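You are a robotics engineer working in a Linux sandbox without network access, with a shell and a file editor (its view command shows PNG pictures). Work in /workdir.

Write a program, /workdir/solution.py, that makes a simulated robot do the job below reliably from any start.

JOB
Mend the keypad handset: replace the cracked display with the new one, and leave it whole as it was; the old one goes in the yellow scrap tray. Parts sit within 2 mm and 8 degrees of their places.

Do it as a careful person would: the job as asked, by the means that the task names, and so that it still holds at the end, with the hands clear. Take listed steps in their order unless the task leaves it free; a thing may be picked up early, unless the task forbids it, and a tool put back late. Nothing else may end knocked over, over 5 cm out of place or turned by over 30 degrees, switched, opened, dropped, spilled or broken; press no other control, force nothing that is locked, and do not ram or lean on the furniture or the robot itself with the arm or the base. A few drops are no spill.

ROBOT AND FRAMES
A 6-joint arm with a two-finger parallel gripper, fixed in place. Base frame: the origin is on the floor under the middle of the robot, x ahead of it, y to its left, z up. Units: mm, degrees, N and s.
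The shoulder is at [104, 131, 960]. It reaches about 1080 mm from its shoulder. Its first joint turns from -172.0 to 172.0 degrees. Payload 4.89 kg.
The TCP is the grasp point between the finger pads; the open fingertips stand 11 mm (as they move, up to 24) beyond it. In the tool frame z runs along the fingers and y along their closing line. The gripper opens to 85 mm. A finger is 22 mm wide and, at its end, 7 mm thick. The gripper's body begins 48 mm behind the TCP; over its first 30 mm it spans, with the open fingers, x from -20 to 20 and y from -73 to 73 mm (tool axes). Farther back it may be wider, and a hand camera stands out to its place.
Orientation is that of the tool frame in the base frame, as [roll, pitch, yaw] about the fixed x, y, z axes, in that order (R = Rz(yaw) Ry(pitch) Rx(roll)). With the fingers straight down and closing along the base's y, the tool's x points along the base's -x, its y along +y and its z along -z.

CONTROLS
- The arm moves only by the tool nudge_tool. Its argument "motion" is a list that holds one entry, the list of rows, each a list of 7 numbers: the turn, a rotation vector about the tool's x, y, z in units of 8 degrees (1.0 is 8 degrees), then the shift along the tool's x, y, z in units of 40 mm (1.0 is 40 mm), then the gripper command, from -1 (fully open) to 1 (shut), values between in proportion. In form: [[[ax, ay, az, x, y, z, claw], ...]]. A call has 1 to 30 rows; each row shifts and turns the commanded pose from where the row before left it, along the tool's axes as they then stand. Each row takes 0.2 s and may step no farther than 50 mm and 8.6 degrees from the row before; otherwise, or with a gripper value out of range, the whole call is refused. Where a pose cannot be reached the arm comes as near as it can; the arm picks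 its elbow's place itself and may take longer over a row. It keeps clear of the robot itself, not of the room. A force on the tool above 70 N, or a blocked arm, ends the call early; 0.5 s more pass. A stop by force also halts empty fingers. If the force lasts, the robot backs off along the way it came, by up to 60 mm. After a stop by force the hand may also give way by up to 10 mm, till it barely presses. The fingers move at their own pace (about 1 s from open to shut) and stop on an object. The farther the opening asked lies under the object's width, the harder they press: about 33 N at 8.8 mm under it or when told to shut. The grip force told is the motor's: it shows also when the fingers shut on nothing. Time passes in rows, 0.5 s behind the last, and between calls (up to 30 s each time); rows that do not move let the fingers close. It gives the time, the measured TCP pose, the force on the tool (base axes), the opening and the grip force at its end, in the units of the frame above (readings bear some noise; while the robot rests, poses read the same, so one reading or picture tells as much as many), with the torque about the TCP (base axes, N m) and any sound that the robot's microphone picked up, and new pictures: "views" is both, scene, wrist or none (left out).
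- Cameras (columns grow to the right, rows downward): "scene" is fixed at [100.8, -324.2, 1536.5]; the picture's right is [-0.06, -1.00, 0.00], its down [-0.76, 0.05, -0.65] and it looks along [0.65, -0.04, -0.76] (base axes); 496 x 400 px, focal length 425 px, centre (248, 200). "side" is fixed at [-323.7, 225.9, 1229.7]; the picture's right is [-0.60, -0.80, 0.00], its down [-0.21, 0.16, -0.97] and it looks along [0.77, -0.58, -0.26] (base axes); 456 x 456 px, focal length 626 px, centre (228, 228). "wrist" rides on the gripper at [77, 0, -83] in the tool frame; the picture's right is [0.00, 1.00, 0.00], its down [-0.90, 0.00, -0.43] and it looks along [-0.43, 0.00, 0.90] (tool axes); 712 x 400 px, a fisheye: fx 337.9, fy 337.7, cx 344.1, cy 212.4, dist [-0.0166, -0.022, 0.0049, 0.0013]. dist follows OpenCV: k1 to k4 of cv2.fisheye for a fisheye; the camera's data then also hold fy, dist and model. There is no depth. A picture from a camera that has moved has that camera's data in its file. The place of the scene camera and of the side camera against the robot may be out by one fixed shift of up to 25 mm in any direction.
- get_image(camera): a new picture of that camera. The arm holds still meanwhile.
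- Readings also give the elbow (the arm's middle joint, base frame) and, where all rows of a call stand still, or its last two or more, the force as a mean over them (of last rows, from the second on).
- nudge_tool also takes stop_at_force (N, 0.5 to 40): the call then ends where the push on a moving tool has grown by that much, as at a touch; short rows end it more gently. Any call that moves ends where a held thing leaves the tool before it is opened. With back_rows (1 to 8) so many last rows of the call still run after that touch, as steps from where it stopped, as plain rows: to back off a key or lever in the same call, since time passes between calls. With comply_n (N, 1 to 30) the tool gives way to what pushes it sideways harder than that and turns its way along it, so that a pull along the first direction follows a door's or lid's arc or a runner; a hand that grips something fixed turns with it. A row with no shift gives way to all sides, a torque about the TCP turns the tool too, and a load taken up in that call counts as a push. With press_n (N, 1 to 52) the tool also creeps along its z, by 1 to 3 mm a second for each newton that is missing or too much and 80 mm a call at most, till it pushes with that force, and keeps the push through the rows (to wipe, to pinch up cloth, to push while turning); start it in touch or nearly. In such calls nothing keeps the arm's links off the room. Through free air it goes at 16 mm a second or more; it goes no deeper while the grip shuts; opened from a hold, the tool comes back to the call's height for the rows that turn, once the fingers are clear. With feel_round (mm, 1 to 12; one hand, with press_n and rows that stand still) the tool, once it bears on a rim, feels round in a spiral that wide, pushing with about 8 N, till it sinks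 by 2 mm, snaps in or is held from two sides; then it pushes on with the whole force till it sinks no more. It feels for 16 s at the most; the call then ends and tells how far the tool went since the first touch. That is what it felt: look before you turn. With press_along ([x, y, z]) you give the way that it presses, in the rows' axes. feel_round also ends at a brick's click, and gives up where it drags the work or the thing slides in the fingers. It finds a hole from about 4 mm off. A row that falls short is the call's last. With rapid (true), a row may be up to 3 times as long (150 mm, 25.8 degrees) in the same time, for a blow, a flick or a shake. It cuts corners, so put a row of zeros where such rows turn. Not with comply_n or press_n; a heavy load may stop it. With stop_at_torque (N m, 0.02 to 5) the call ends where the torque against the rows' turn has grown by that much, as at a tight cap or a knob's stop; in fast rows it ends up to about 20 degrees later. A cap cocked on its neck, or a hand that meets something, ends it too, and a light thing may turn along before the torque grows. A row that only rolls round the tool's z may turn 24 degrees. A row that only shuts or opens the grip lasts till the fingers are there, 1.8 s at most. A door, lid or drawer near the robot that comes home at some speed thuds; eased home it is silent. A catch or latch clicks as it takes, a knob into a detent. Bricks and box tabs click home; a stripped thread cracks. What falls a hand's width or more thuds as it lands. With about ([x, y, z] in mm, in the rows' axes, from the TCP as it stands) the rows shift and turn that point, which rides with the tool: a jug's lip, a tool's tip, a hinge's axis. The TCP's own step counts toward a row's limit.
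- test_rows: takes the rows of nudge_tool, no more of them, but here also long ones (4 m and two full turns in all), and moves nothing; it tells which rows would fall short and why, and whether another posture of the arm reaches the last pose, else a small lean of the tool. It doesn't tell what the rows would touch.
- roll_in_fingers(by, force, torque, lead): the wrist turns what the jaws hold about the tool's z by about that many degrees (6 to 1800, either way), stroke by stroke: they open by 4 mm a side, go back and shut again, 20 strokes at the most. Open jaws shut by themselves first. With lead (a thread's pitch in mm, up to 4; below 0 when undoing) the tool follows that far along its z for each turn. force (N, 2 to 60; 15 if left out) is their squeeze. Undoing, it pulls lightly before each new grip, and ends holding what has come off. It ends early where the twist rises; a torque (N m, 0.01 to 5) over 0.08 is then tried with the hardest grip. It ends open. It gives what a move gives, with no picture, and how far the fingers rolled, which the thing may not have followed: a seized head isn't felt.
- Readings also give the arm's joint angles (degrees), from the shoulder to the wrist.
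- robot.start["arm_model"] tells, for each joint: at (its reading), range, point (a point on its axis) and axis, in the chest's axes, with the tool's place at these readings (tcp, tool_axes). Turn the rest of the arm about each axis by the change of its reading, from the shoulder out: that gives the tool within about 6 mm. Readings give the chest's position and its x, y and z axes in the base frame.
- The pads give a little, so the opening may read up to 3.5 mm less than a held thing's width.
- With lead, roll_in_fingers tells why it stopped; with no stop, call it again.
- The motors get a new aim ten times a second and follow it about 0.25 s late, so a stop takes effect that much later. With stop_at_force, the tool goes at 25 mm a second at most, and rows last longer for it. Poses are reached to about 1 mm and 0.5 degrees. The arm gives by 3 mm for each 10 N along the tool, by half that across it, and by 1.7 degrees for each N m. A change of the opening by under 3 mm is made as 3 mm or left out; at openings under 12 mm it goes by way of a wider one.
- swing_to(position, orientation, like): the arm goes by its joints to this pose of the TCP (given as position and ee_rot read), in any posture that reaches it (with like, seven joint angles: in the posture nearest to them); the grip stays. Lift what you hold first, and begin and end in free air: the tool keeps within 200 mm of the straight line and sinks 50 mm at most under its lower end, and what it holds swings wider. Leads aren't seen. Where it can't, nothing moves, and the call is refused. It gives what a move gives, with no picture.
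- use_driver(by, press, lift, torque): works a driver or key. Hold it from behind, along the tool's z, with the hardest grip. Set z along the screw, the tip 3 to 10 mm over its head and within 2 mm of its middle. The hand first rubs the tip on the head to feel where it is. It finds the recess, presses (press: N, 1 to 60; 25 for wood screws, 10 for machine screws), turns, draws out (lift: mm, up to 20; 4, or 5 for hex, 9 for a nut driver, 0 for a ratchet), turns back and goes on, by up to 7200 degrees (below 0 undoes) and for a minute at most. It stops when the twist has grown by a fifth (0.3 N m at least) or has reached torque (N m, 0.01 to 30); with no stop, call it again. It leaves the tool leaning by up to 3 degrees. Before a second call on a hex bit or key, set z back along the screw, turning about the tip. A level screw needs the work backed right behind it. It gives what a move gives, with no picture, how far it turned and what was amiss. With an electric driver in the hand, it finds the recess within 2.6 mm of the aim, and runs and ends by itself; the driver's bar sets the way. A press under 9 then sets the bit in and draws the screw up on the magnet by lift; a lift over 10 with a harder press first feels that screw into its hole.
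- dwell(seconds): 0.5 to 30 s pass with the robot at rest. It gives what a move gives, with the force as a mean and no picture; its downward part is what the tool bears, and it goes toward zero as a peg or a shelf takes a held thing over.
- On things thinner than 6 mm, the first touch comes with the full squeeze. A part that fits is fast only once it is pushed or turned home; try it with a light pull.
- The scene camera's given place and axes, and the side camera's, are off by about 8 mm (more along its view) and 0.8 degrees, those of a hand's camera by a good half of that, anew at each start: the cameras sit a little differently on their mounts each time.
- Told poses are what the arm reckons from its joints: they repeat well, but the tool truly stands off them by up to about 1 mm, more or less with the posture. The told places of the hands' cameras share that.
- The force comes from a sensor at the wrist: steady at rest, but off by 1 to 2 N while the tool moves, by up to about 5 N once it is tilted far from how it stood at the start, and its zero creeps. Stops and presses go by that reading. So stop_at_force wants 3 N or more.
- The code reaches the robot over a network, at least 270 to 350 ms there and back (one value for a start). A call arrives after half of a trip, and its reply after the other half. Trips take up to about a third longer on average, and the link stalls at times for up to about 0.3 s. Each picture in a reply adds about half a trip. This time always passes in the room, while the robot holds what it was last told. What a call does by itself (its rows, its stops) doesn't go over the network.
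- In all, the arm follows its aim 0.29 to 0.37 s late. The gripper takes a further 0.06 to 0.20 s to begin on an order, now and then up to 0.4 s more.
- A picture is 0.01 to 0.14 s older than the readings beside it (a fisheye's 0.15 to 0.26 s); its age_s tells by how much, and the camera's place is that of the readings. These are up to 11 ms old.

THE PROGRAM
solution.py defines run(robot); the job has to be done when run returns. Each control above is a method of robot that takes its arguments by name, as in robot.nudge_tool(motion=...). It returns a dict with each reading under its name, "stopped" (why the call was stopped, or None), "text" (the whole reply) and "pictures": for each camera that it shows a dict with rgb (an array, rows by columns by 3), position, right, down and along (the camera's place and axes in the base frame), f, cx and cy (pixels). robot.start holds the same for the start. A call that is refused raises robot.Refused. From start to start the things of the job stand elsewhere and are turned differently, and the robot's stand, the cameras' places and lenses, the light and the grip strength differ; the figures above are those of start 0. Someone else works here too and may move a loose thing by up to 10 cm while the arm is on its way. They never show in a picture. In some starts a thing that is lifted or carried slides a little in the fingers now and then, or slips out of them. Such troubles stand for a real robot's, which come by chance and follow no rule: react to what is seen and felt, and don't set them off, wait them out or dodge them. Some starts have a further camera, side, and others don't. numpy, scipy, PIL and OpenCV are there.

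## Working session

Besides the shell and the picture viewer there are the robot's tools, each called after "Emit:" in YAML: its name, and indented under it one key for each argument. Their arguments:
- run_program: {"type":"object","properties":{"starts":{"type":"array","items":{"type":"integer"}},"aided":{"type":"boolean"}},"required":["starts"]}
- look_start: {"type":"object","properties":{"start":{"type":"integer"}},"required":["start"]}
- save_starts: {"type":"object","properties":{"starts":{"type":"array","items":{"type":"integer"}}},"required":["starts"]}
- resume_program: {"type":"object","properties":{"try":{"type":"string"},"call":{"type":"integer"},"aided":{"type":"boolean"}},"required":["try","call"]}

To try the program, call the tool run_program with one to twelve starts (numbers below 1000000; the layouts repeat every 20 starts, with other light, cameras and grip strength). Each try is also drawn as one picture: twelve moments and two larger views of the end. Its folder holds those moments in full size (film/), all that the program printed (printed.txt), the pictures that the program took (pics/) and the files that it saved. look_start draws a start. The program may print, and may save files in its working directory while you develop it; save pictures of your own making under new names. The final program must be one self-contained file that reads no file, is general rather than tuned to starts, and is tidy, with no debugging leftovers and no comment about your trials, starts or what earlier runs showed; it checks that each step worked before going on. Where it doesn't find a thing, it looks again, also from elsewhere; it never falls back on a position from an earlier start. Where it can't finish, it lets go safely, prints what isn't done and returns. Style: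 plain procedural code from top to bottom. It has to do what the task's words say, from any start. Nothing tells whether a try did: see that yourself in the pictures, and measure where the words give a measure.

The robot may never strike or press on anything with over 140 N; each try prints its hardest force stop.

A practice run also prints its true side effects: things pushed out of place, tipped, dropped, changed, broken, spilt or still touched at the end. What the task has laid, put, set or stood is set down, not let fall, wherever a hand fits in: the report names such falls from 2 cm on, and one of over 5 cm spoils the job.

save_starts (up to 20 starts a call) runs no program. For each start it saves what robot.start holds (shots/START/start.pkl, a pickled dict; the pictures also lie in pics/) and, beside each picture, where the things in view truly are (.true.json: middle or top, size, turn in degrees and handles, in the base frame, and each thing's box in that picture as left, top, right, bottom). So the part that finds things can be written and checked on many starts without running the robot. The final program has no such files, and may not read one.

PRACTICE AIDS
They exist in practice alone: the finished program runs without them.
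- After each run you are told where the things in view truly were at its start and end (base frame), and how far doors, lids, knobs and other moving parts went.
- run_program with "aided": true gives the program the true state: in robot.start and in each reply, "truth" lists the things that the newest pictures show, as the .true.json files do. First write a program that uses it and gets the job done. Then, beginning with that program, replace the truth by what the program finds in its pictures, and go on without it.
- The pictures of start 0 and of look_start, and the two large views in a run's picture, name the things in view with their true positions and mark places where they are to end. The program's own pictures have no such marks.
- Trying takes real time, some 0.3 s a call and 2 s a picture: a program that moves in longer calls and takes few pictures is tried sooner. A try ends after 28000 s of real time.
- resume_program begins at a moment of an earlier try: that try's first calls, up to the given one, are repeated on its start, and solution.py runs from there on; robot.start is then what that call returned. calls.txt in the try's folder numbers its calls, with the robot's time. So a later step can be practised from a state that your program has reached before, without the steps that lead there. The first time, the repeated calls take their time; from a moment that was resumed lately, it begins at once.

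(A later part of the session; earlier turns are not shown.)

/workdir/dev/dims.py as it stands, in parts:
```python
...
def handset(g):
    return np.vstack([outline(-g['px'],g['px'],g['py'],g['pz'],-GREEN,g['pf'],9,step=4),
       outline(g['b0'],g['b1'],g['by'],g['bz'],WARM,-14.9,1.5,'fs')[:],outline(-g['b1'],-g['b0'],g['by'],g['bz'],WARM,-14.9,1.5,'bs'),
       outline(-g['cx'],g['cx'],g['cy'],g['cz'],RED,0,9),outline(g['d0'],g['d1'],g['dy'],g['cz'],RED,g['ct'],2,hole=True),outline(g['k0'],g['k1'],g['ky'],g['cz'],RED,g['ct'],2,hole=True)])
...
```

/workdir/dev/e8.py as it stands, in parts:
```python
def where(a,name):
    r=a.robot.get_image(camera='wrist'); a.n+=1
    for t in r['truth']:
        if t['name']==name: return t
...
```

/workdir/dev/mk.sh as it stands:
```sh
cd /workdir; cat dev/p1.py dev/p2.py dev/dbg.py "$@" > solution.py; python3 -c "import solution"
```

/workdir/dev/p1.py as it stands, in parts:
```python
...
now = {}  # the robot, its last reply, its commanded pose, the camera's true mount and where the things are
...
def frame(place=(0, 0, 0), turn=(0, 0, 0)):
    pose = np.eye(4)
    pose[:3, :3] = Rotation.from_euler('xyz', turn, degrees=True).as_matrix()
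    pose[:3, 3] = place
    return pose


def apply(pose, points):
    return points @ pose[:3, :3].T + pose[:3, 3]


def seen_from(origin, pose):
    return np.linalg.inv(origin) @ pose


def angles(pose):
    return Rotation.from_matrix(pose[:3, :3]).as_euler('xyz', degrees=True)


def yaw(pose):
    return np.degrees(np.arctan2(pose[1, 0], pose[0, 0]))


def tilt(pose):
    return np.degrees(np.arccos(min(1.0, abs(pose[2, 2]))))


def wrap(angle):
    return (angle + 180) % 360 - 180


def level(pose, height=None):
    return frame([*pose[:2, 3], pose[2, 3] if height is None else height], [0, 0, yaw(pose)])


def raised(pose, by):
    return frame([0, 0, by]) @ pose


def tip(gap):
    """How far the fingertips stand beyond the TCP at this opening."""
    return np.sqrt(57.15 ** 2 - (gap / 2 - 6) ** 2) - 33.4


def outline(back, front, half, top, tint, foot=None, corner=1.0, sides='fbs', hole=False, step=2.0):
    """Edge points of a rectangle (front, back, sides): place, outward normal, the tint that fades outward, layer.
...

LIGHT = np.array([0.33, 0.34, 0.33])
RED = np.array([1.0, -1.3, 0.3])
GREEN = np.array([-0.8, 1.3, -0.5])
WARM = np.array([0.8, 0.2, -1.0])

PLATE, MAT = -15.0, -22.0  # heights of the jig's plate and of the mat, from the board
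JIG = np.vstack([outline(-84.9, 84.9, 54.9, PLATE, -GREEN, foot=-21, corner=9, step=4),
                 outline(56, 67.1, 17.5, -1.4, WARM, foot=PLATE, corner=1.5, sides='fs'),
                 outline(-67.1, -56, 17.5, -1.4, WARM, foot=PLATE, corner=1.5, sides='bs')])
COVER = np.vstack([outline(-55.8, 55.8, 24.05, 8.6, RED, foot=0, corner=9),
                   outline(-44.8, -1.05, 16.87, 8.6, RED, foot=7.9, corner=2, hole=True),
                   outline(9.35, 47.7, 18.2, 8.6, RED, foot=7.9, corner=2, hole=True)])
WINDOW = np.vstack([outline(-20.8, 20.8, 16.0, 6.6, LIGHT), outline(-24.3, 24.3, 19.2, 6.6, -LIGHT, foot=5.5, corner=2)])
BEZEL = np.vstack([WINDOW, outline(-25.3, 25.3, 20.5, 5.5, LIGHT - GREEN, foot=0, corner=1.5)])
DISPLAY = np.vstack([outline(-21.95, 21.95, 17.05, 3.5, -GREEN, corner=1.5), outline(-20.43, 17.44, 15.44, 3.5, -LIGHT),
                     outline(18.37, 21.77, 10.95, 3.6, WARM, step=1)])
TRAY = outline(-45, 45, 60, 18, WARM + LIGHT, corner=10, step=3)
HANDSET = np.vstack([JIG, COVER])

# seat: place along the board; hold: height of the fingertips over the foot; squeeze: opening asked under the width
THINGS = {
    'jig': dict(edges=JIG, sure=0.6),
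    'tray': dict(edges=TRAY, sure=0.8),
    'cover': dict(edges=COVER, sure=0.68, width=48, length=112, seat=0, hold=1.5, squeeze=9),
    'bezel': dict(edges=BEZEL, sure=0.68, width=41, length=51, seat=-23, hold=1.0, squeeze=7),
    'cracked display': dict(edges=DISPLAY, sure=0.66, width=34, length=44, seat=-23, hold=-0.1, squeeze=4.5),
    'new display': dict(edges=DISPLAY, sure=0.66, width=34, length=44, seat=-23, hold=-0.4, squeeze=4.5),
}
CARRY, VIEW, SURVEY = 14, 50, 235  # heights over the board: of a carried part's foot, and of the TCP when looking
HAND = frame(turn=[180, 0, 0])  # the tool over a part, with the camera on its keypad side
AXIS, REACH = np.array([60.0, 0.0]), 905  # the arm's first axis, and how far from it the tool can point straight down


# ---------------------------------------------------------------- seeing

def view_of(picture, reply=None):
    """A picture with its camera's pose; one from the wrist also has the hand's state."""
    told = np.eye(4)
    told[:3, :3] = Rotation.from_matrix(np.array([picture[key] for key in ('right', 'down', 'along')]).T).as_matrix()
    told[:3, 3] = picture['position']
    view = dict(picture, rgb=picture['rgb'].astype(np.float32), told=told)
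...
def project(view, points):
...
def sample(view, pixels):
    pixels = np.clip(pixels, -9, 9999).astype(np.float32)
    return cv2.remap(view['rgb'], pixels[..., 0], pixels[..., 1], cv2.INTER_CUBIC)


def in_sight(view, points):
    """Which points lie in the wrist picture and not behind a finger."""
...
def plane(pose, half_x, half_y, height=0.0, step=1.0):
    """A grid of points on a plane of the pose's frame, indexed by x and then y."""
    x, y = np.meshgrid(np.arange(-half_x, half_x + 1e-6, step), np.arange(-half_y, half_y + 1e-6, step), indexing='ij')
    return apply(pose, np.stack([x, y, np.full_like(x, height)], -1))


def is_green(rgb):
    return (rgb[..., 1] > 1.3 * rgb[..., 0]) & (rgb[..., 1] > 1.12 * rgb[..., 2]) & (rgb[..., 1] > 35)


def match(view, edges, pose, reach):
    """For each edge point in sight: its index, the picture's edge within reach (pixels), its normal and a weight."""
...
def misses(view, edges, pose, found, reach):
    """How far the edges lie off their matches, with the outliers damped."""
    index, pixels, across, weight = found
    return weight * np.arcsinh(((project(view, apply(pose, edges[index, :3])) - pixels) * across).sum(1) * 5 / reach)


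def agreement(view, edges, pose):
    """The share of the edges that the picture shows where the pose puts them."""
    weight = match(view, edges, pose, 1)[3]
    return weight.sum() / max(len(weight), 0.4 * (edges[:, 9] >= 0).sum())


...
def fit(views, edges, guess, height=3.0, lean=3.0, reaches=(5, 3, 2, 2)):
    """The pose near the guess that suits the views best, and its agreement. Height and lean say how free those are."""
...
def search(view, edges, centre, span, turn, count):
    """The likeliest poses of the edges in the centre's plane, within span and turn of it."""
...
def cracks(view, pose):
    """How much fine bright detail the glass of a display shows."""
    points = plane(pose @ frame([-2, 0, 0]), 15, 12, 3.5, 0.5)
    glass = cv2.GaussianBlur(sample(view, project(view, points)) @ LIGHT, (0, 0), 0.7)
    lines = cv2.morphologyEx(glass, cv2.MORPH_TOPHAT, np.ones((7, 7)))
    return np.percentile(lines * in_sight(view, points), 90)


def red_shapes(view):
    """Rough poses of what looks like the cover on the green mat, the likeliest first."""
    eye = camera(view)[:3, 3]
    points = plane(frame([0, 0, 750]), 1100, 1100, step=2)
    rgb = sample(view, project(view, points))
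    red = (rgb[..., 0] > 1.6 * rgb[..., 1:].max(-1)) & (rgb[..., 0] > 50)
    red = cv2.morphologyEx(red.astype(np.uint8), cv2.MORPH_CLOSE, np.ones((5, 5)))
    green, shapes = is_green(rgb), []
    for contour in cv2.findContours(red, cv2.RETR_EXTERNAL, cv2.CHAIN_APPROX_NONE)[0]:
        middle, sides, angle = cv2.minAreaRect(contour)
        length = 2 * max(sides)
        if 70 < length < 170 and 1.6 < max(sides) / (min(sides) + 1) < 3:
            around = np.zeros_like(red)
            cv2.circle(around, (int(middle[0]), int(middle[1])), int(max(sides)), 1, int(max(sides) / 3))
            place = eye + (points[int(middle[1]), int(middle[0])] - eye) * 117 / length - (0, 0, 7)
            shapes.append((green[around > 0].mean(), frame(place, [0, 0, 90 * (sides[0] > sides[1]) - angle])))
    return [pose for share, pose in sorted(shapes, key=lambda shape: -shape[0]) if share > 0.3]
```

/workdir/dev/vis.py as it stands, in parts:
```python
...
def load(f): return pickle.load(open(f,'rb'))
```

View /workdir/pics/m.png

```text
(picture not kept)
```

```bash
cd /workdir && python3 dev/t5.py; grep -n "TRIAL\|touch\|circled" runs/016_start7/log.txt | cut -c1-120 | head -24
```

```text
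tight
-0.25 -0.06 -0.02 -0.19  0.07  0.14 -0.13  0.06  0.05 -0.12 -0.40 -0.23 -0.11  0.02 -0.52  0.19 -0.16 -0.74 -0.26 -0.10 -0.12  0.06 -0.11 -0.03
-0.28 -0.17 -0.48 -0.44 -0.14 -0.17 -0.23 -0.12 -0.31 -0.23 -0.35 -0.18 -0.03 -0.05 -0.43 -0.36 -0.35  0.01 -0.73 -0.29 -0.43 -0.30 -0.38 -0.25
-0.10 -0.12 -0.14 -0.09 -0.13 -0.13 -0.09 -0.10 -0.12 -0.09 -0.11 -0.10 -0.12 -0.11 -0.08 -0.10 -0.07 -0.10 -0.06 -0.15 -0.08 -0.10 -0.10 -0.13
-0.02 -0.01 -0.01 -0.02 -0.01 -0.01 -0.02 -0.02 -0.02 -0.01 -0.01 -0.01 -0.02 -0.02 -0.01 -0.00 -0.04 -0.03 -0.03 -0.01 -0.01 -0.03 -0.04 -0.04
-0.08 -0.10 -0.19 -0.05 -0.15 -0.12 -0.08 -0.11 -0.11 -0.05 -0.11 -0.08 -0.14 -0.07 -0.05 -0.05 -0.06 -0.08 -0.06 -0.20  0.05 -0.11 -0.06 -0.18
-0.33 -0.32 -0.36 -0.35 -0.36 -0.38 -0.30 -0.28 -0.30 -0.36 -0.31 -0.29 -0.36 -0.34 -0.26 -0.27 -0.34 -0.34 -0.35 -0.37 -0.29 -0.28 -0.33 -0.35
 0.92  0.97  0.95  0.96  0.95  0.95  0.94  0.95  0.95  0.96  0.95  0.96  0.95  0.95  0.95  0.95  0.94  0.95  0.97  0.93  0.84  0.96  0.91  0.95
 0.36  0.36  0.48  0.41  0.50  0.42  0.46  0.34  0.34  0.32  0.41  0.39  0.45  0.32  0.55  0.32  0.48  0.32  0.51  0.38  0.48  0.35  0.44  0.29
 0.16 -0.08  0.29  0.27 -0.01 -0.07 -0.03  0.18  0.21  0.09  0.21  0.23  0.08  0.20  0.30  0.29  0.30  0.09  0.55  0.36  0.30  0.34  0.19  0.29
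 0.80  0.63  0.69  0.65  0.79  0.78  0.74  0.74  0.78  0.73  0.49  0.87  0.59  0.67  0.59  0.79  0.95  0.53  0.64  0.62  0.67  0.60  0.67  0.45
-0.06 -0.08 -0.05 -0.05 -0.08 -0.08 -0.05 -0.07 -0.05 -0.06 -0.05 -0.04 -0.05 -0.05 -0.02 -0.03 -0.06 -0.03 -0.02 -0.03 -0.03 -0.03 -0.05 -0.05
 0.79  0.97  0.80  0.96  0.80  0.96  0.79  0.96  0.79  0.97  0.79  0.96  0.80  0.96  0.79  0.93  0.80  0.96  0.79  0.96  0.80  0.96  0.80  0.96
loose
-0.60 -0.59 -0.59 -0.61 -0.49 -0.47 -0.44 -0.36 -0.44 -0.54 -0.84 -0.69 -0.62 -0.49 -0.89 -0.30 -0.38 -1.15 -0.51 -0.75 -0.93 -0.33 -0.48 -0.57
-0.33 -0.20 -0.51 -0.46 -0.18 -0.20 -0.27 -0.14 -0.33 -0.24 -0.38 -0.20 -0.07 -0.08 -0.46 -0.38 -0.39 -0.03 -0.76 -0.32 -0.45 -0.34 -0.43 -0.29
-0.81 -0.87 -1.02 -0.67 -0.99 -0.99 -0.61 -0.72 -0.85 -0.67 -0.76 -0.75 -0.90 -0.81 -0.61 -0.76 -0.54 -0.71 -0.49 -1.17 -0.63 -0.73 -0.85 -0.97
-0.57 -0.28 -0.38 -0.34 -0.39 -0.36 -0.42 -0.31 -0.32 -0.19 -0.30 -0.25 -0.46 -0.37 -0.22 -0.19 -0.46 -0.47 -0.55 -0.44 -0.15 -0.48 -0.75 -0.66
-0.24  0.26  0.01  0.26  0.08  0.25 -0.06  0.12  0.11  0.26  0.11  0.25  0.07  0.28  0.17  0.32 -0.19  0.12 -0.05  0.03  1.66 -0.01 -0.22  0.01
-0.24 -0.25 -0.28 -0.29 -0.28 -0.30 -0.23 -0.23 -0.22 -0.31 -0.24 -0.24 -0.26 -0.26 -0.21 -0.22 -0.25 -0.25 -0.25 -0.29 -0.26 -0.18 -0.19 -0.20
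 0.90  0.96  0.95  0.96  0.96  0.97  0.94  0.95  0.96  0.96  0.96  0.96  0.96  0.96  0.95  0.96  0.93  0.96  0.97  0.96  0.86  0.97  0.91  0.97
mid
-0.21 -0.18 -0.09 -0.30 -0.02  0.01 -0.16 -0.02 -0.04 -0.22 -0.48 -0.34 -0.20 -0.10 -0.61  0.06 -0.13 -0.81 -0.27 -0.17 -0.65  0.01 -0.06 -0.09
-0.32 -0.18 -0.49 -0.46 -0.16 -0.19 -0.26 -0.13 -0.32 -0.23 -0.37 -0.19 -0.05 -0.07 -0.44 -0.37 -0.38 -0.02 -0.77 -0.31 -0.44 -0.33 -0.42 -0.28
-0.30 -0.32 -0.36 -0.25 -0.35 -0.36 -0.23 -0.27 -0.31 -0.26 -0.28 -0.28 -0.33 -0.30 -0.23 -0.28 -0.21 -0.27 -0.17 -0.39 -0.24 -0.27 -0.31 -0.34
-0.57 -0.18 -0.27 -0.28 -0.26 -0.24 -0.38 -0.26 -0.24 -0.12 -0.19 -0.18 -0.36 -0.29 -0.14 -0.09 -0.45 -0.43 -0.53 -0.39 -0.07 -0.45 -0.79 -0.64
-0.57 -0.10 -0.40 -0.02 -0.28 -0.15 -0.27 -0.17 -0.21 -0.01 -0.18 -0.06 -0.28 -0.05 -0.05  0.01 -0.40 -0.17 -0.25 -0.48  1.43 -0.29 -0.59 -0.40
-0.23 -0.28 -0.30 -0.30 -0.31 -0.32 -0.23 -0.23 -0.24 -0.33 -0.27 -0.25 -0.29 -0.28 -0.23 -0.24 -0.25 -0.26 -0.25 -0.29 -0.28 -0.19 -0.17 -0.20
 0.90  0.97  0.95  0.96  0.95  0.96  0.94  0.95  0.95  0.96  0.95  0.96  0.95  0.95  0.95  0.95  0.93  0.96  0.97  0.95  0.86  0.96  0.91  0.96
alone 0.9204983551219076 0.026673173867392562
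alone 0.902774202572095 0.038634466144885735
seat 0.886807385395651 0.5844332535163461
seat 0.9401395207090271 0.8031968651549699
seat 0.9281415227161376 0.8008640956230407
7:TRIAL 0 [0. 0.] settled [ 0.04 -0.21  4.24] [-0.48 -0.27  0.05] F [-1.0, -1.2, -0.5]
9:   touch [-0.3  -0.51  0.94] [-0.48 -0.17  0.05] F [-0.1, 0.3, 0.3]
10:   circled [0.28 0.17 0.64] [-0.28  0.13  0.05] F [0.3, -1.5, 2.4]
12:   touch2 [0.38 0.21 0.64] [-0.18  0.13  0.05] F [0.5, -1.0, 0.5]
16:TRIAL 1 [0. 0.] settled [ 0.   -0.04  3.78] [ 0.09 -0.47  0.02] F [-0.8, -1.4, -0.3]
18:   touch [-0.04  0.16  0.78] [ 0.09 -0.37  0.02] F [-1.1, -1.5, 0.4]
19:   circled [-0.52 -0.    0.58] [ 0.18 -0.17  0.02] F [-0.5, -2.7, 3.7]
21:   touch2 [-0.42  0.04  0.58] [ 0.28 -0.17  0.02] F [-0.7, -1.8, 0.1]
25:TRIAL 2 [0. 0.] settled [-0.2  -0.07  3.92] [-0.37  0.03  0.04] F [0.0, 0.2, 0.0]
27:   touch [0.1  0.03 0.52] [-0.37  0.03  0.04] F [0.2, 0.4, -0.1]
28:   circled [ 0.06 -0.08  0.42] [-0.17  0.13  0.04] F [-0.5, 1.0, 4.4]
30:   touch2 [-0.04 -0.08  0.42] [-0.17  0.13 -0.06] F [0.1, 0.4, 0.6]
34:TRIAL 3 [ 0.66 -0.22] settled [ 0.59 -0.07  3.28] [-0.1   0.01 -0.02] F [0.0, -0.9, -0.5]
36:   touch [ 0.49 -0.27  1.88] [-0.1   0.01 -0.02] F [0.2, -1.2, -0.8]
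37:   circled [ 0.45 -0.03  0.98] [-0.    0.11 -0.12] F [0.1, -2.1, -0.8]
39:   touch2 [ 0.49 -0.07  0.68] [-0.1   0.01 -0.02] F [0.2, -0.4, -0.5]
43:TRIAL 4 [-0.62  0.33] settled [-0.41 -0.32  3.43] [-0.03 -0.2  -0.03] F [-0.4, -0.5, -1.1]
45:   touch [-0.31 -0.02  0.83] [-0.03 -0.2  -0.03] F [-0.7, -0.6, -0.2]
46:   circled [-0.49  0.32  0.63] [ 0.07  0.   -0.13] F [-0.8, 0.4, 3.1]
48:   touch2 [-0.53  0.36  0.63] [ 0.17  0.1  -0.13] F [-0.7, -0.6, -0.6]
52:TRIAL 5 [-0.59  0.38] settled [-0.62  0.29  3.84] [-0.08 -0.23  0.45] F [-1.2, -0.3, -0.3]
54:   touch [-0.72  0.29  0.84] [-0.08 -0.23  0.45] F [-1.7, -0.4, -0.2]
55:   circled [-0.7   0.33  0.64] [ 0.02 -0.03  0.45] F [-1.9, 0.9, 3.4]
57:   touch2 [-0.74  0.27  0.64] [0.12 0.07 0.45] F [-1.3, 0.0, -0.2]
```

```bash
cd /workdir && cp dev/p1.py dev/p1_old.py && cp dev/p2.py dev/p2_old.py && python3 - <<'E'
s=open('dev/p1.py').read()
a=s.index('LIGHT = np.array'); b=s.index('# ---------------------------------------------------------------- seeing')
s=s[:a]+'''LIGHT = np.array([0.33, 0.34, 0.33])
PALE = np.array([0.8, -0.1, 0.3])
RED = np.array([1.0, -1.3, 0.3])
GREEN = np.array([-0.8, 1.3, -0.5])
WARM = np.array([0.8, 0.2, -1.0])

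JIG = np.vstack([outline(-84.9, 84.9, 54.9, -15, -GREEN, foot=-21, corner=9, step=4),
                 outline(56, 67.1, 17.5, -1.4, WARM, foot=-15, corner=1.5, sides='fs'),
                 outline(-67.1, -56, 17.5, -1.4, WARM, foot=-15, corner=1.5, sides='bs')])
COVER = np.vstack([outline(-55.8, 55.8, 24.05, 8.6, RED, foot=0, corner=9),
                   outline(-44.8, -1.05, 16.87, 8.6, RED, foot=7.9, corner=2, hole=True),
                   outline(9.35, 47.7, 18.2, 8.6, RED, foot=7.9, corner=2, hole=True)])
WINDOW = np.vstack([outline(-20.95, 20.95, 16.0, 1.55, LIGHT),
                    outline(-24.15, 24.15, 19.2, 1.55, -LIGHT, foot=0.9, corner=2)])
BEZEL = np.vstack([outline(-25.7, 25.7, 20.8, 5, PALE, foot=2, corner=1.5),
                   outline(-20.4, 20.4, 15.2, 5.3, PALE, foot=4.2, hole=True)])
RIMS = [outline(-25.6, 25.6, 20.7, 5.5, PALE, foot=1.5, corner=1.5, sides=sides) for sides in ('fb', 's')]
DISPLAY = np.vstack([outline(-21.95, 21.95, 17.05, 3.5, -GREEN, corner=1.5),
                     outline(-20.43, 17.44, 15.44, 3.5, -LIGHT), outline(18.37, 21.77, 10.95, 3.6, WARM, step=1)])
TRAY = outline(-45, 45, 60, 18, WARM + RED / 2, foot=5, corner=10, step=3)
HANDSET = np.vstack([JIG, COVER])
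GLAZED = WINDOW + 5 * np.eye(10)[2]  # the bezel with the window in it is measured by the window's sharper edges

# sure: least agreement of a find; seat: place on the board; hold: height of the fingertips over the foot;
# squeeze: by how much the opening asked lies under the width
THINGS = {
    'jig': dict(edges=JIG, sure=0.6),
    'tray': dict(edges=TRAY, sure=0.7),
    'cover': dict(edges=COVER, sure=0.68, width=48, length=112, seat=(0, 0, 0), hold=1.5, squeeze=9),
    'glazed bezel': dict(edges=GLAZED, sure=0.68, width=41, length=51, seat=(-23, 0, 0), hold=1.0, squeeze=7),
    'window': dict(edges=WINDOW, sure=0.68, width=39, length=49, seat=(-23, 0, 5), hold=-0.8, squeeze=4.5),
    'bezel': dict(edges=BEZEL, sure=0.62, width=41, length=51, seat=(-23, 0, 0), hold=1.0, squeeze=7),
    'cracked display': dict(edges=DISPLAY, sure=0.66, width=34, length=44, seat=(-23, 0, 0), hold=-0.4, squeeze=4.5),
    'new display': dict(edges=DISPLAY, sure=0.66, width=34, length=44, seat=(-23, 0, 0), hold=-0.4, squeeze=4.5),
}
PLATE, MAT = -14.0, -22.1  # heights over the board: of the jig's plate and of the mat
CARRY, VIEW, SURVEY = 14, 50, 235  # heights over the board: of a carried part's foot, and of the TCP when looking
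HAND = frame(turn=[180, 0, 0])  # the tool over a part, with the camera on its keypad side
AXIS, REACH = np.array([60.0, 0.0]), 905  # the arm's first axis, and how far from it the tool can point straight down


'''+s[b:]
s=s.replace('''def red_shapes(view):''','''def bare_mat(view, points):
    """Which points of a grid lie on the empty mat or just beside it; its green rails show as dark lines."""
    rgb = cv2.GaussianBlur(sample(view, project(view, points)), (0, 0), 0.8)
    seen = in_sight(view, points)
    green = is_green(rgb) & seen
    patches = cv2.findContours(green.astype(np.uint8), cv2.RETR_EXTERNAL, cv2.CHAIN_APPROX_SIMPLE)[0]
    mat = np.zeros(green.shape, np.uint8)
    if patches:
        cv2.fillConvexPoly(mat, cv2.convexHull(max(patches, key=cv2.contourArea)), 1)
    shade = cv2.morphologyEx(np.log(np.maximum(rgb[..., 1], 0) + 10), cv2.MORPH_OPEN, np.ones((5, 5)))
    lines = cv2.morphologyEx(shade, cv2.MORPH_BLACKHAT, np.ones((9, 9))) > 0.13
    return np.where(cv2.erode(mat, np.ones((13, 13))), green & ~lines, seen & cv2.dilate(mat, np.ones((29, 29))))


def red_shapes(view):''')
open('dev/p1.py','w').write(s)
E
cat > dev/p2.py <<'E'


def locate(name, view, centre, span, turn, count=4):
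    """The pose of a thing in one view, within span and turn of the centre, or None."""
    thing, best, best_share = THINGS[name], None, THINGS[name]['sure']
    freedom = (6.0, 5.0) if 'seat' in thing else (0.01, 0.01)
    for guess in [centre] + search(view, thing['edges'], centre, span, turn, count):
        pose, share = fit([view], thing['edges'], guess, *freedom)
        if share > best_share and ('display' not in name or (cracks(view, pose) > 12) == (name == 'cracked display')):
            best, best_share = pose, share
    if best is not None and 'display' not in name and name != 'cover' and abs(wrap(yaw(best) - yaw(centre))) > 90:
        best = best @ frame(turn=[0, 0, 180])
    return best


def follow(name, views):
    """Bring the place of the jig or the tray up to date; False if the views don't show it."""
    thing = THINGS[name]
    pose, share = fit(views, thing['edges'], now[name], 0.01, 0.01)
    if share < thing['sure']:
        pose = locate(name, views[-1], now[name], 120, 45)
    if pose is not None:
        now[name] = level(pose, now[name][2, 3])
    return pose is not None


# ---------------------------------------------------------------- moving

def tool():
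    return frame(now['reply']['position'], now['reply']['ee_rot'])


def send(rows, **options):
    """Run the rows (turn, shift) with the grip as it is set; False if the call was stopped."""
    motion = [[float(value) for value in (*np.divide(turn, 8), *np.divide(shift, 40), now['claw'])] for turn, shift in rows]
    reply = now['reply'] = now['robot'].nudge_tool(motion=[motion], **options)
    fell_short = apart(tool(), now['aim']) > 6 and np.linalg.norm(reply['contact_force']) < 8
    if reply['stopped'] or fell_short or 'comply_n' in options:
        now['aim'] = tool()
    now['heard'] += ''.join(line for line in reply['text'].splitlines() if 'heard' in line)
    return not reply['stopped']


def wrist_angle(pose):
    """About what the last joint reads at this pose; it cannot pass from 180 to -180."""
    x, y = pose[:2, 3] - AXIS
    return wrap(np.degrees(np.arctan2(y, x)) + 168 - yaw(pose))


def travel(poses, **options):
    """Lead the tool through the poses, one a row; False if it was stopped."""
    for first in range(0, len(poses), 30):
        path = [now['aim']] + poses[first:first + 30]
        steps = [seen_from(before, after) for before, after in zip(path, path[1:])]
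        now['aim'] = path[-1]
        if not send([(turn_of(step), step[:3, 3]) for step in steps], **options):
            return False
    return True


def move(target, step=40.0, **options):
    """Go straight to the target, by step mm a row at most; False if the tool was stopped."""
    start, poses = now['aim'], []
    turn = wrap(yaw(target) - yaw(start))
    turn += 360 * round((wrist_angle(start) - wrist_angle(target) - turn) / 360)
    lean = turn_of(target @ np.linalg.inv(frame(turn=[0, 0, turn]) @ start))
    count = int(max(apart(start, target) / step, (abs(turn) + np.linalg.norm(lean)) / 8)) + 1
    for share in np.arange(1, count + 1) / count:
        pose = frame(start[:3, 3] + share * (target - start)[:3, 3], [0, 0, share * turn])
        pose[:3, :3] = Rotation.from_rotvec(share * lean, degrees=True).as_matrix() @ pose[:3, :3] @ start[:3, :3]
        poses.append(pose)
    return travel(poses, **options)


def settle(target, within):
    """Go to the target until the readings agree sideways; a small change of height wakes the joints for each try."""
    move(target, 10, stop_at_force=6)
    for attempt in range(10):
        if np.abs((tool() - target)[:2, 3]).max() <= within:
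            return
        now['aim'] = frame(0.85 * (tool() - now['aim'])[:3, 3] * (1, 1, 0)) @ now['aim']
        move(raised(target, 1.2 * (attempt % 2 == 0)))


def open_to(gap, **options):
    now['claw'] = 1 - 2 * gap / 85
    travel([now['aim']], **options)


def board():
    return now['jig'][2, 3]


def rise(height):
    """Straight up, till the TCP is at least that high over the board."""
    if now['aim'][2, 3] < board() + height - 1:
        move(raised(now['aim'], board() + height - now['aim'][2, 3]), 20)


def over(pose, height, turn=0):
    """The tool pointing down over a pose, along it either way round, whichever turns the wrist less."""
    ways = [level(pose, board() + height) @ frame(turn=[0, 0, way]) @ HAND for way in (0, 180)]
    return min(ways, key=lambda way: abs(wrist_angle(way))) @ frame(turn=[0, 0, turn])


def distance_out(points):
    return np.linalg.norm(points[..., :2] - AXIS, axis=-1)


def look(pose=None):
    """A wrist view from here, or with the empty hand open from that pose or as near to it as the arm reaches."""
    if pose is not None:
        rise(VIEW)
        now['claw'] = -1
        reach = REACH - (pose[2, 3] - board() - VIEW) / 5
        move(frame([*(pose[:2, 3] - AXIS) * min(0, reach / distance_out(pose[:3, 3]) - 1), 0]) @ pose)
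    now['view'] = view_of(now['robot'].get_image(camera='wrist')['pictures']['wrist'], now['reply'])
    return now['view']


def survey(side=0):
    """A view of the whole mat from above."""
    return look(over(now['jig'], SURVEY) @ frame([45, side, 0]))


# ---------------------------------------------------------------- finding the handset and the camera's true mount

def rough_handsets():
    """Guesses of the handset's pose: from the pictures of the start, then from new ones taken around the robot."""
    for name, picture in sorted(now['robot'].start['pictures'].items()):
        yield from red_shapes(view_of(picture, now['robot'].start if name == 'wrist' else None))
    height = now['robot'].start['position'][2] + 80
    for bearing in (-30, -60, 0, 30, 60):
        move(raised(now['aim'], height - now['aim'][2, 3]))
        move(frame([*AXIS, height], [0, 0, bearing]) @ frame([480, 0, 0], [0, 0, 180]) @ HAND)
        yield from red_shapes(look())
        yield from red_shapes(view_of(now['robot'].get_image(camera='scene')['pictures']['scene']))


def whole_handset(view, centre, span):
    """The pose of the closed handset in one view, and its agreement."""
    guesses = [search(view, HANDSET, centre @ frame(turn=[0, 0, way]), span, 8, 1)[0] for way in (0, 180)]
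    return max((fit([view], HANDSET, guess, 20, 2) for guess in guesses), key=lambda result: result[1])


def mount_errors(change, views, mount, jig, found, slack):
    now['mount'] = mount @ frame(change[:3], change[3:6])
    pose = jig @ frame(change[6:9], [0, 0, change[9]])
    return np.concatenate([misses(view, HANDSET, pose, hits, 2) for view, hits in zip(views, found)] + [change / slack])


def fit_mount(views, found, height_slack):
    """Solve for the camera's mount and the jig's pose together; gives the worst view's agreement."""
    slack = np.array([5, 5, 5, 1, 1, 1, 20, 20, height_slack, 5])
    for _ in range(3):
        mount = now['mount']
        change = least_squares(mount_errors, np.zeros(10), method='lm', args=(views, mount, now['jig'], found, slack)).x
        now['mount'] = mount @ frame(change[:3], change[3:6])
        now['jig'] = now['jig'] @ frame(change[6:9], [0, 0, change[9]])
        found = [match(view, HANDSET, now['jig'], 2) for view in views]
    return min(agreement(view, HANDSET, now['jig']) for view in views)


def calibrate(rough):
    """Learn the camera's mount from views around the handset, and their height from a touch on the jig's plate."""
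    now.update(jig=rough, mount=np.eye(4))
    rise(SURVEY)
    view = survey()
    guesses = [rough] + red_shapes(view)[:1]
    pose, share = max((whole_handset(view, guess, 40) for guess in guesses), key=lambda result: result[1])
    if share < 0.65:
        return False
    now['jig'] = level(pose)
    views, found = [view], [match(view, HANDSET, pose, 2)]
    for side, height, turn in ((70, 80, 0), (-70, 80, 0), (0, 55, 80), (0, 55, -80), (0, 55, 0)):
        views.append(look(over(now['jig'], height, turn) @ frame([0, side, 0])))
        pose = whole_handset(views[-1], level(pose), 15)[0]
        found.append(match(views[-1], HANDSET, pose, 2))
    if fit_mount(views, found, 20) < 0.65:
        return False
    open_to(62)
    move(over(now['jig'], PLATE + tip(62) + 22), 10, stop_at_force=4)
    touched = not move(over(now['jig'], PLATE + tip(62) - 25), 1.5, stop_at_force=4)
    gap = now['reply']['finger_gap']
    error = apply(tool(), np.array([[0, side * gap / 2, tip(gap)] for side in (1, -1)]))[:, 2].min() - PLATE - board()
    found = [match(view, HANDSET, now['jig'], 2) for view in views]
    now['jig'] = raised(now['jig'], error)
    rise(VIEW)
    return touched and abs(error) < 20 and fit_mount(views, found, 0.01) > 0.65


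# ---------------------------------------------------------------- finding the parts and their places

def find(name):
    """Look for a thing on and around the mat, from above and then from either side."""
    for side in (0, 130, -130):
        view = survey(side)
        follow('jig', [view])
        for height in ((MAT,) if name == 'tray' else (MAT + 4, 3)):
            centre = frame([*now['jig'][:2, 3], board() + height], [0, 0, yaw(now.get(name, now['jig']))])
            pose = locate(name, view, centre, 290, 180, 8)
            if pose is not None:
                now[name] = pose
                return
    raise RuntimeError('the %s was not found' % name)


def lies_on(pose, height, within=1.2):
    return abs(pose[2, 3] - board() - height) < within and tilt(pose) < 2


def inspect(name):
    """Measure where a part lies from two close views, searching for it if it is not where it was."""
    for attempt in range(3):
        if attempt or name not in now:
            find(name)
        views = [look(over(now[name], VIEW, turn)) for turn in (60, 0)]
        if apart(now['jig'], now[name]) < 70:
            follow('jig', views)
        poses = [locate(name, view, now[name], 25, 20) for view in views]
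        fits = [fit(views, THINGS[name]['edges'], pose, 5, 5) for pose in poses if pose is not None]
        pose, share = max(fits, key=lambda result: result[1], default=(None, 0))
        if share > THINGS[name]['sure'] - 0.08:
            break
    else:
        raise RuntimeError('the %s could not be measured' % name)
    now[name] = level(pose, board() + MAT) if lies_on(pose, MAT) else pose
    if name == 'glazed bezel' and min(max(agreement(view, rim, pose) for view in views) for rim in RIMS) < 0.25:
        now.update(stack=['bezel', 'window'], bezel=pose, window=pose @ frame([0, 0, 5]))
        raise RuntimeError('the window has left the bezel')


def free_spot(name):
    """The nearest pose on the bare mat with room for the part and the fingers."""
    view = survey()
    follow('jig', [view])
    points = plane(now['jig'], 280, 280, MAT)
    free = bare_mat(view, points)
    for other in ['cover', 'new display'] + now['stack']:
        if other != name:
            x, y, _ = np.moveaxis(np.abs(apply(np.linalg.inv(now[other]), points)), -1, 0)
            free &= (x > 14) | (y > THINGS[other]['width'] / 2 + 14)
    length, width = THINGS[name]['length'] // 2, THINGS[name]['width'] // 2
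    for margin in (7, 4, 2):
        x, y = np.abs(np.mgrid[-70:71, -70:71]) - margin
        room = ((x <= length) & (y <= width) | (x <= 11) & (y <= width + 15)).astype(np.uint8)
        spots = []
        for turn, shape in ((0, room), (90, room.T)):
            fits = cv2.erode(free, shape, borderValue=0).astype(bool) & (distance_out(points) < REACH)
            spots += [(np.linalg.norm(place - now[name][:3, 3]) + turn, turn, *place) for place in points[fits]]
        if spots:
            _, turn, *place = min(spots)
            ways = [frame(place, [0, 0, yaw(now['jig']) + way]) for way in (turn, -turn)]
            return min(ways, key=lambda way: abs(wrist_angle(way @ HAND)))
    raise RuntimeError('the mat has no room for the ' + name)


def seat_of(name):
    return now['jig'] @ frame(THINGS[name]['seat'])


def tray_spot(name):
    """A pose on the tray's floor: in its middle, or nearer to the robot and leaning if that is out of reach."""
    spots = [now['tray'] @ frame([x, y, 3.5]) for x in (0, -12, 12) for y in (0, -20, 20)]
    spot = min(spots, key=lambda pose: max(distance_out(pose[:3, 3]), REACH))
    spot = over(spot, spot[2, 3] - board()) @ HAND
    x, y = (spot[:2, 3] - AXIS) / distance_out(spot[:3, 3])
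    lean = np.arcsin(np.clip((distance_out(spot[:3, 3]) - REACH - 8) / 230, 0, 0.5))
    spot[:3, :3] = Rotation.from_rotvec(lean * np.array([y, -x, 0])).as_matrix() @ spot[:3, :3]
    return raised(spot, 28 * np.sin(lean))


def is_aside(name):
    x, y, _ = seen_from(now['jig'], now[name])[:3, 3]
    return lies_on(now[name], MAT, 2) and (abs(x) > 85 or abs(y) > 55)


def is_seated(name):
    off = seen_from(seat_of(name), now[name])
    in_place = np.abs(off[:2, 3]).max() < 1.1 and abs(off[2, 3]) < 0.8 and tilt(off) < 1.3 and abs(yaw(off)) < 2
    return in_place and (name != 'cover' or 'snap' in now['heard'])


# ---------------------------------------------------------------- handling the parts

def gripping():
    return now['held'] is not None and now['reply']['grasp_force'] > 4


def holding(name):
    return gripping() and -1.6 < now['reply']['finger_gap'] - THINGS[name]['width'] < 1.6


def hold_at(pose):
    """The tool's pose that puts the held part at this pose."""
    return pose @ np.linalg.inv(now['held'])


def let_go(name):
    if now['held'] is not None:
        now[name] = level(tool() @ now['held'])
    now['held'] = None
    open_to(THINGS[name]['width'] + 9)
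    move(raised(now['aim'], 12), 4)
    rise(VIEW)


def pick(name, goal):
    """Grip the part by its sides and lift it a little; False if the hand holds nothing then."""
    thing = THINGS[name]
    pose = now[name] if tilt(now[name]) > 3 else level(now[name])
    if is_seated(name) and name != 'window':
        pose = now[name] = level(pose, board())
    hold = 0.5 if name == 'window' and not (lies_on(pose, MAT) or lies_on(pose, PLATE)) else thing['hold']
    grips = [frame([0, 0, hold + tip(thing['width'])], [0, 0, way]) @ HAND for way in (0, 180)]
    target = pose @ min(grips, key=lambda hand: max(abs(wrist_angle(pose @ hand)), abs(wrist_angle(goal @ hand))))
    move(raised(target, board() + VIEW - target[2, 3]))
    open_to(thing['width'] + 9)
    for _ in range(2):
        settle(target @ frame([0, 0, -11]), 0.5)
        move(target, 1.5, stop_at_force=4)
        short = -seen_from(target, tool())[2, 3]
        if short < 1.0:
            break
    if short < 2.5:
        open_to(thing['width'] - thing['squeeze'], comply_n=2)
        now.update(held=seen_from(tool(), now[name]), part=name)
        move(raised(now['aim'], 6), 1.5)
    if not gripping():
        let_go(name)
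    return gripping()


def carry(goal):
    """Take what the hand holds up to carrying height and over the goal; False if it is lost on the way."""
    height = board() + CARRY + 28 * np.sin(np.radians(tilt(goal)))
    if gripping() and (now['aim'] @ now['held'])[2, 3] < height - 1:
        move(hold_at(level(now['aim'] @ now['held'], height)), 5)
    if gripping():
        move(hold_at(raised(goal, height - goal[2, 3])), 12)
    return gripping()


def set_down(name, goal):
    """Carry the part to the goal, lower it till it bears, and let go."""
    if carry(goal) and move(hold_at(raised(goal, 7)), 5, stop_at_force=4):
        move(hold_at(raised(goal, -15)), 1, stop_at_force=4)
    let_go(name)


def bring(name, holder, goal_of):
    """Carry the part over its goal in the jig or the tray, and follow that if it has been moved; False if that fails."""
    for _ in range(3):
        goal = goal_of(name)
        if not (carry(goal) and holding(name) and follow(holder, [look()])):
            return False
        if apart(goal, goal_of(name)) < 3:
            return True
    return False


def measure_held(name):
    """Bring the part's pose in the hand up to date from the last view; False if that doesn't show it there."""
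    thing, view = THINGS[name], now['view']
    guess = view['tool'] @ now['held']
    fits = [fit([view], thing['edges'], pose, 1.0, 2.0, reaches) for reaches in ((3, 2, 2), (7, 4, 2, 2))
            for pose in [guess] + search(view, thing['edges'], guess, 10, 12, 2)]
    pose, share = max(fits, key=lambda result: result[1])
    if share < thing['sure'] - 0.15:
        return False
    if abs(pose[2, 3] - guess[2, 3]) < 1.8:
        pose = fit([view], thing['edges'], raised(pose, guess[2, 3] - pose[2, 3]), 0.03, 2.0, (3, 2, 2))[0]
    now['held'] = seen_from(view['tool'], pose)
    return True


def line_up(name):
    """Hold the part just over its seat, measured against the jig in the same views; False if that fails."""
    if not (bring(name, 'jig', seat_of) and measure_held(name)):
        return False
    move(hold_at(raised(seat_of(name), 6)), 4, stop_at_force=4)
    if not (holding(name) and follow('jig', [look()]) and measure_held(name)):
        return False
    settle(hold_at(raised(seat_of(name), 4)), 0.2)
    return holding(name)


def touch_seat(name):
    """Lower the part till it bears; gives how high over its seat that is."""
    move(raised(now['aim'], seat_of(name)[2, 3] - 4 - (now['aim'] @ now['held'])[2, 3]), 1, stop_at_force=3)
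    return (tool() @ now['held'])[2, 3] - seat_of(name)[2, 3]


def lay_in(name):
    """Set the part in its seat. If it bears on a rim, it is led round lightly till it drops; the cover is pushed home."""
    high = touch_seat(name)
    for radius in (0.9, 1.3, 1.7):
        if high > (2.3 if name == 'cover' else 1.0) and holding(name):
            centre = raised(now['aim'], -1.6)
            circle = [centre @ frame([radius * np.cos(turn), radius * np.sin(turn), 0]) for turn in np.arange(12) * np.pi / 3]
            travel([centre, *circle, centre])
            high = touch_seat(name)
    if name == 'cover' and high < 2.6:
        now['heard'] = ''
        for depth in (14, 6):
            if 'snap' not in now['heard'] and holding(name):
                move(raised(now['aim'], -depth), 1, stop_at_force=30)
        move(raised(now['aim'], tool()[2, 3] - now['aim'][2, 3] - 1), 3)
    let_go(name)


# ---------------------------------------------------------------- the job

def put_aside(name):
    """Lift a part off the handset and lay it on the mat."""
    for _ in range(7):
        goal = None if is_aside(name) else free_spot(name)
        inspect(name)
        if is_aside(name):
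            return
        if goal is not None and pick(name, goal):
            set_down(name, goal)
    raise RuntimeError('the %s could not be taken off' % name)


def scrap(name):
    """Lay a part in the tray."""
    for _ in range(6):
        inspect(name)
        if 'tray' not in now or not follow('tray', [now['view']]):
            find('tray')
        x, y, z = seen_from(now['tray'], now[name])[:3, 3]
        if abs(x) < 32 and abs(y) < 47 and z < 8:
            return
        if pick(name, tray_spot(name)):
            set_down(name, tray_spot(name) if bring(name, 'tray', tray_spot) else now[name])
    raise RuntimeError('the %s could not be laid in the tray' % name)


def install(name):
    """Put a part in its seat on the handset."""
    for _ in range(6):
        inspect(name)
        if is_seated(name):
            return
        if pick(name, seat_of(name)):
            if line_up(name):
                lay_in(name)
            else:
                set_down(name, now[name])
    raise RuntimeError('the %s could not be seated' % name)


def mend():
    """Each step first looks whether it is needed, so the whole can be run again after a mishap."""
    for name in ['cover'] + now['stack'][::-1]:
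        put_aside(name)
    scrap('cracked display')
    for name in ['new display'] + now['stack']:
        install(name)
    now.update({'stack': ['glazed bezel'], 'glazed bezel': seat_of('glazed bezel')})
    install('cover')


def run(robot):
    now.clear()
    now.update(robot=robot, reply=robot.start, mount=np.eye(4), claw=-1, held=None, heard='', stack=['glazed bezel'])
    now['aim'] = tool()
    if not any(calibrate(rough) for rough in rough_handsets()):
        print('Not done: the handset was not found, so nothing was changed.')
        return
    now.update({name: seat_of(name) for name in ('cover', 'glazed bezel', 'cracked display')})
    for _ in range(5):
        try:
            for name in ('new display', 'tray'):
                if name not in now:
                    find(name)
            mend()
            outcome = 'Done: the new display is in, the cover has snapped on and the cracked display lies in the tray.'
            break
        except (RuntimeError, robot.Refused) as trouble:
            outcome = 'Not done: the handset is not mended, because %s.' % trouble
            now['aim'] = tool()
            if now['held'] is not None:
                set_down(now['part'], now[now['part']])
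    rise(150)
    print(outcome)
E
python3 - <<'E'
s=open('/workdir/dev/p1.py').read()
s=s.replace('''def angles(pose):
    return Rotation.from_matrix(pose[:3, :3]).as_euler('xyz', degrees=True)
''','''def apart(one, other):
    return np.linalg.norm((one - other)[:3, 3])


def turn_of(pose):
    return Rotation.from_matrix(pose[:3, :3]).as_rotvec(degrees=True)
''')
open('/workdir/dev/p1.py','w').write(s)
E
cat > dev/dbg.py <<'E'


# ======== development hooks
import pickle as _pk, time as _tm, traceback as _tb, builtins as _bi
np.set_printoptions(suppress=True,precision=2,linewidth=220)
def angles(pose): return Rotation.from_matrix(pose[:3, :3]).as_euler('xyz', degrees=True)
_LOG=[]; _SH=[]; _T={}; _N=[0]; _D=[0]; _ST={}
_NAMES={'cover':'red front cover','bezel':'white display bezel','glazed bezel':'white display bezel','cracked display':'cracked display','new display':'new display','window':'clear display window'}
def _log(*x): _LOG.append('  '*_D[0]+' '.join(str(v) for v in x))
def _rel(T):
    R=seen_from(now['jig'],T); return f"{R[:3,3]} {angles(R)}"
def _state(): return {k:v for k,v in now.items() if k not in('robot','reply','view')}
def _wrapf(name,after=None):
    f=globals()[name]
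    def g(*a,**k):
        if name in ('pick','put_aside','scrap','install','find','lay_in','line_up','set_down'):
            _log('>',name,a[0],'call',_N[0],'t',now['reply']['time_s']); _ST[_N[0]]=_state()
        _D[0]+=1
        try: r=f(*a,**k)
        except RuntimeError as e: _log('ERROR',name,e); raise
        finally: _D[0]-=1
        if after: after(r,*a,**k)
        return r
    globals()[name]=g
class _Rob:
    def __init__(s,r): s.r=r; s.start=r.start; s.Refused=r.Refused
    def nudge_tool(s,**k):
        r=s.r.nudge_tool(**k); _N[0]+=1
        ex=[l[:60] for l in r['text'].split('\n') if not l.startswith(('time_s','position','ee_rot','contact_force','wrist_torque','finger_gap','grasp_force','joint','elbow','chest','mean force'))]
        ex=[l.replace(': the force on the tool changed by as much a','')[:17] if 'as much a' in l else l for l in ex]
        if ex or 'comply_n' in k or _VERB: _log('  #%d'%_N[0],r['position'],r['ee_rot'],'F',r['contact_force'],'gap',r['finger_gap'],r['grasp_force'],ex)
        return r
    def get_image(s,**k):
        r=s.r.get_image(**k); _N[0]+=1
        if k['camera']=='wrist':
            _SH.append(dict({q:now['reply'][q] for q in ('position','ee_rot','finger_gap')},pic=r['pictures']['wrist'],truth=r.get('truth'),tag='c%d'%_N[0],now=_state()))
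        for t in r.get('truth') or []: _T[t['name']]=t
        return r
_VERB=False
def _tr(name):
    t=_T.get(_NAMES.get(name)); return f"| true {t['centre']} {t['yaw']} {t['tilt']} est {now[name][:3,3]}" if t else ''
def _off(name,T=None):
    R=seen_from(seat_of(name),now[name] if T is None else T); return f"{R[:3,3]} {angles(R)}"
def _q(n):
    V=[view_of(s['pic'],s) for s in _SH[-2:]]
    return 'q '+str(np.array([agreement(v,THINGS[n]['edges'],now[n]) for v in V]))+(' rim '+str(np.array([agreement(v,r,now[n]) for r in RIMS for v in V])) if n=='glazed bezel' else '')+(' cr %.0f'%cracks(V[1],now[n]) if 'display' in n else '')
for _n,_a in dict(
    fit_mount=lambda r,*a:_log('mount',now['mount'][:3,3],angles(now['mount']),'jig',now['jig'][:3,3],round(yaw(now['jig']),2),'q',round(r,2)),
    inspect=lambda r,n:_log('inspect',n,'v%d'%(len(_SH)-1),_off(n),_q(n),_tr(n),'jig',now['jig'][:2,3],round(yaw(now['jig']),1)),
    find=lambda r,n:_log('found',n,_rel(now[n])),
    free_spot=lambda r,n:_log('spot',_rel(r)),
    measure_held=lambda r,n:_log('held',r,'v%d'%(len(_SH)-1),now['held'][:3,3],angles(now['held']@HAND),'q %.2f'%agreement(now['view'],THINGS[n]['edges'],now['view']['tool']@now['held'])),
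    touch_seat=lambda r,n:_log('touch',_off(n,tool()@now['held'])),
    pick=lambda r,*a:(_log('picked',now['held'][:3,3]) if r else _log('PICK FAILED')),line_up=lambda r,*a:(None if r else _log('LINE-UP FAILED')),
    carry=lambda r,*a:(None if r else _log('LOST')),follow=lambda r,n,v:(None if r else _log('not followed',n)),
    calibrate=lambda r,*a:(None if r else _log('CALIBRATION FAILED')),
    put_aside=None,scrap=None,install=None,set_down=None,lay_in=None).items():
    if _n in globals(): _wrapf(_n,_a)
_run=run
def print(*x): _log('PRINT',*x); _bi.print(*x)
def run(robot):
    t0=_tm.time()
    try: (_exp if '_exp' in globals() else _run)(_Rob(robot))
    except Exception: print(_tb.format_exc())
    _log('END calls',_N[0],'pics',len(_SH),'t',now['reply']['time_s'],'real',round(_tm.time()-t0),'cpu',round(_tm.process_time()))
    open('log.txt','w').write('\n'.join(_LOG)+'\n'); _pk.dump(_SH,open('shots.pkl','wb')); _pk.dump(_ST,open('states.pkl','wb'))
E
sh dev/mk.sh && cat > dev/t7.py <<'E'
import sys; sys.path.insert(0,'/workdir')
import solution as s; from solution import *; import pickle
ims=[]
for f,i,n in (('014_start2',10,'cover'),('014_start2',17,'glazed bezel'),('014_start7',10,'cover'),('014_start7',17,'glazed bezel')):
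    S=pickle.load(open(f'/workdir/runs/{f}/shots.pkl','rb')); now.update(S[i]['now']); view=view_of(S[i]['pic'],S[i])
    now['glazed bezel']=now['bezel']; now['stack']=['glazed bezel']
    s.survey=lambda:view
    print(s._rel(free_spot(n)))
    ims.append(bare_mat(view,plane(now['jig'], 180, 280, MAT))*255)
cv2.imwrite('/workdir/pics/m.png',np.vstack([np.hstack(ims[:2]),np.hstack(ims[2:])]).astype(np.uint8))
S=pickle.load(open(f'/workdir/runs/014_start2/shots.pkl','rb'))
for i in (22,23,24,25,26):
    now.update(S[i]['now']); v=view_of(S[i]['pic'],S[i]); T=locate('bezel',v,now['jig']@frame([0,0,3]),290 if i>23 else 30,180,8)
    print(i,None if T is None else (s._rel(T),agreement(v,BEZEL,T)))
    if i>23:
        T=locate('window',v,now['jig']@frame([0,0,MAT+4]),290 if i>23 else 30,180,8); print('  window',None if T is None else (s._rel(T),agreement(v,WINDOW,T)))
E
python3 dev/t7.py
```

```text
[115.   71.  -22.1] [ 0.  0. 90.]
[116.    0.  -22.1] [0. 0. 0.]
[ -43.  -102.   -22.1] [0. 0. 0.]
[116.   -0.  -22.1] [ 0.  0. -0.]
22 ('[-22.62  -0.97   1.24] [ 2.58 -1.17  0.23]', np.float64(0.936318012235256))
23 ('[-23.42  -0.58   0.26] [ 2.61 -0.28  0.59]', np.float64(0.918075184170996))
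24 ('[-23.37   0.16  -0.23] [ 2.69 -1.31  0.25]', np.float64(0.9998194158175643))
  window ('[ -0.28 175.32 -19.64] [-0.42 -0.12 -0.01]', np.float64(0.9787010433474697))
25 ('[-22.73  -0.93   0.91] [ 1.46 -1.3   0.39]', np.float64(0.9998604816195966))
  window ('[ -0.52 174.03 -19.96] [-0.29  0.53  0.35]', np.float64(0.9848587761898723))
26 ('[-23.17  -1.12  -0.89] [ 3.16 -0.32  0.91]', np.float64(0.9999033506577074))
  window ('[  0.11 175.64 -19.41] [ 0.67  0.02 -0.15]', np.float64(0.9602277481358392))
```

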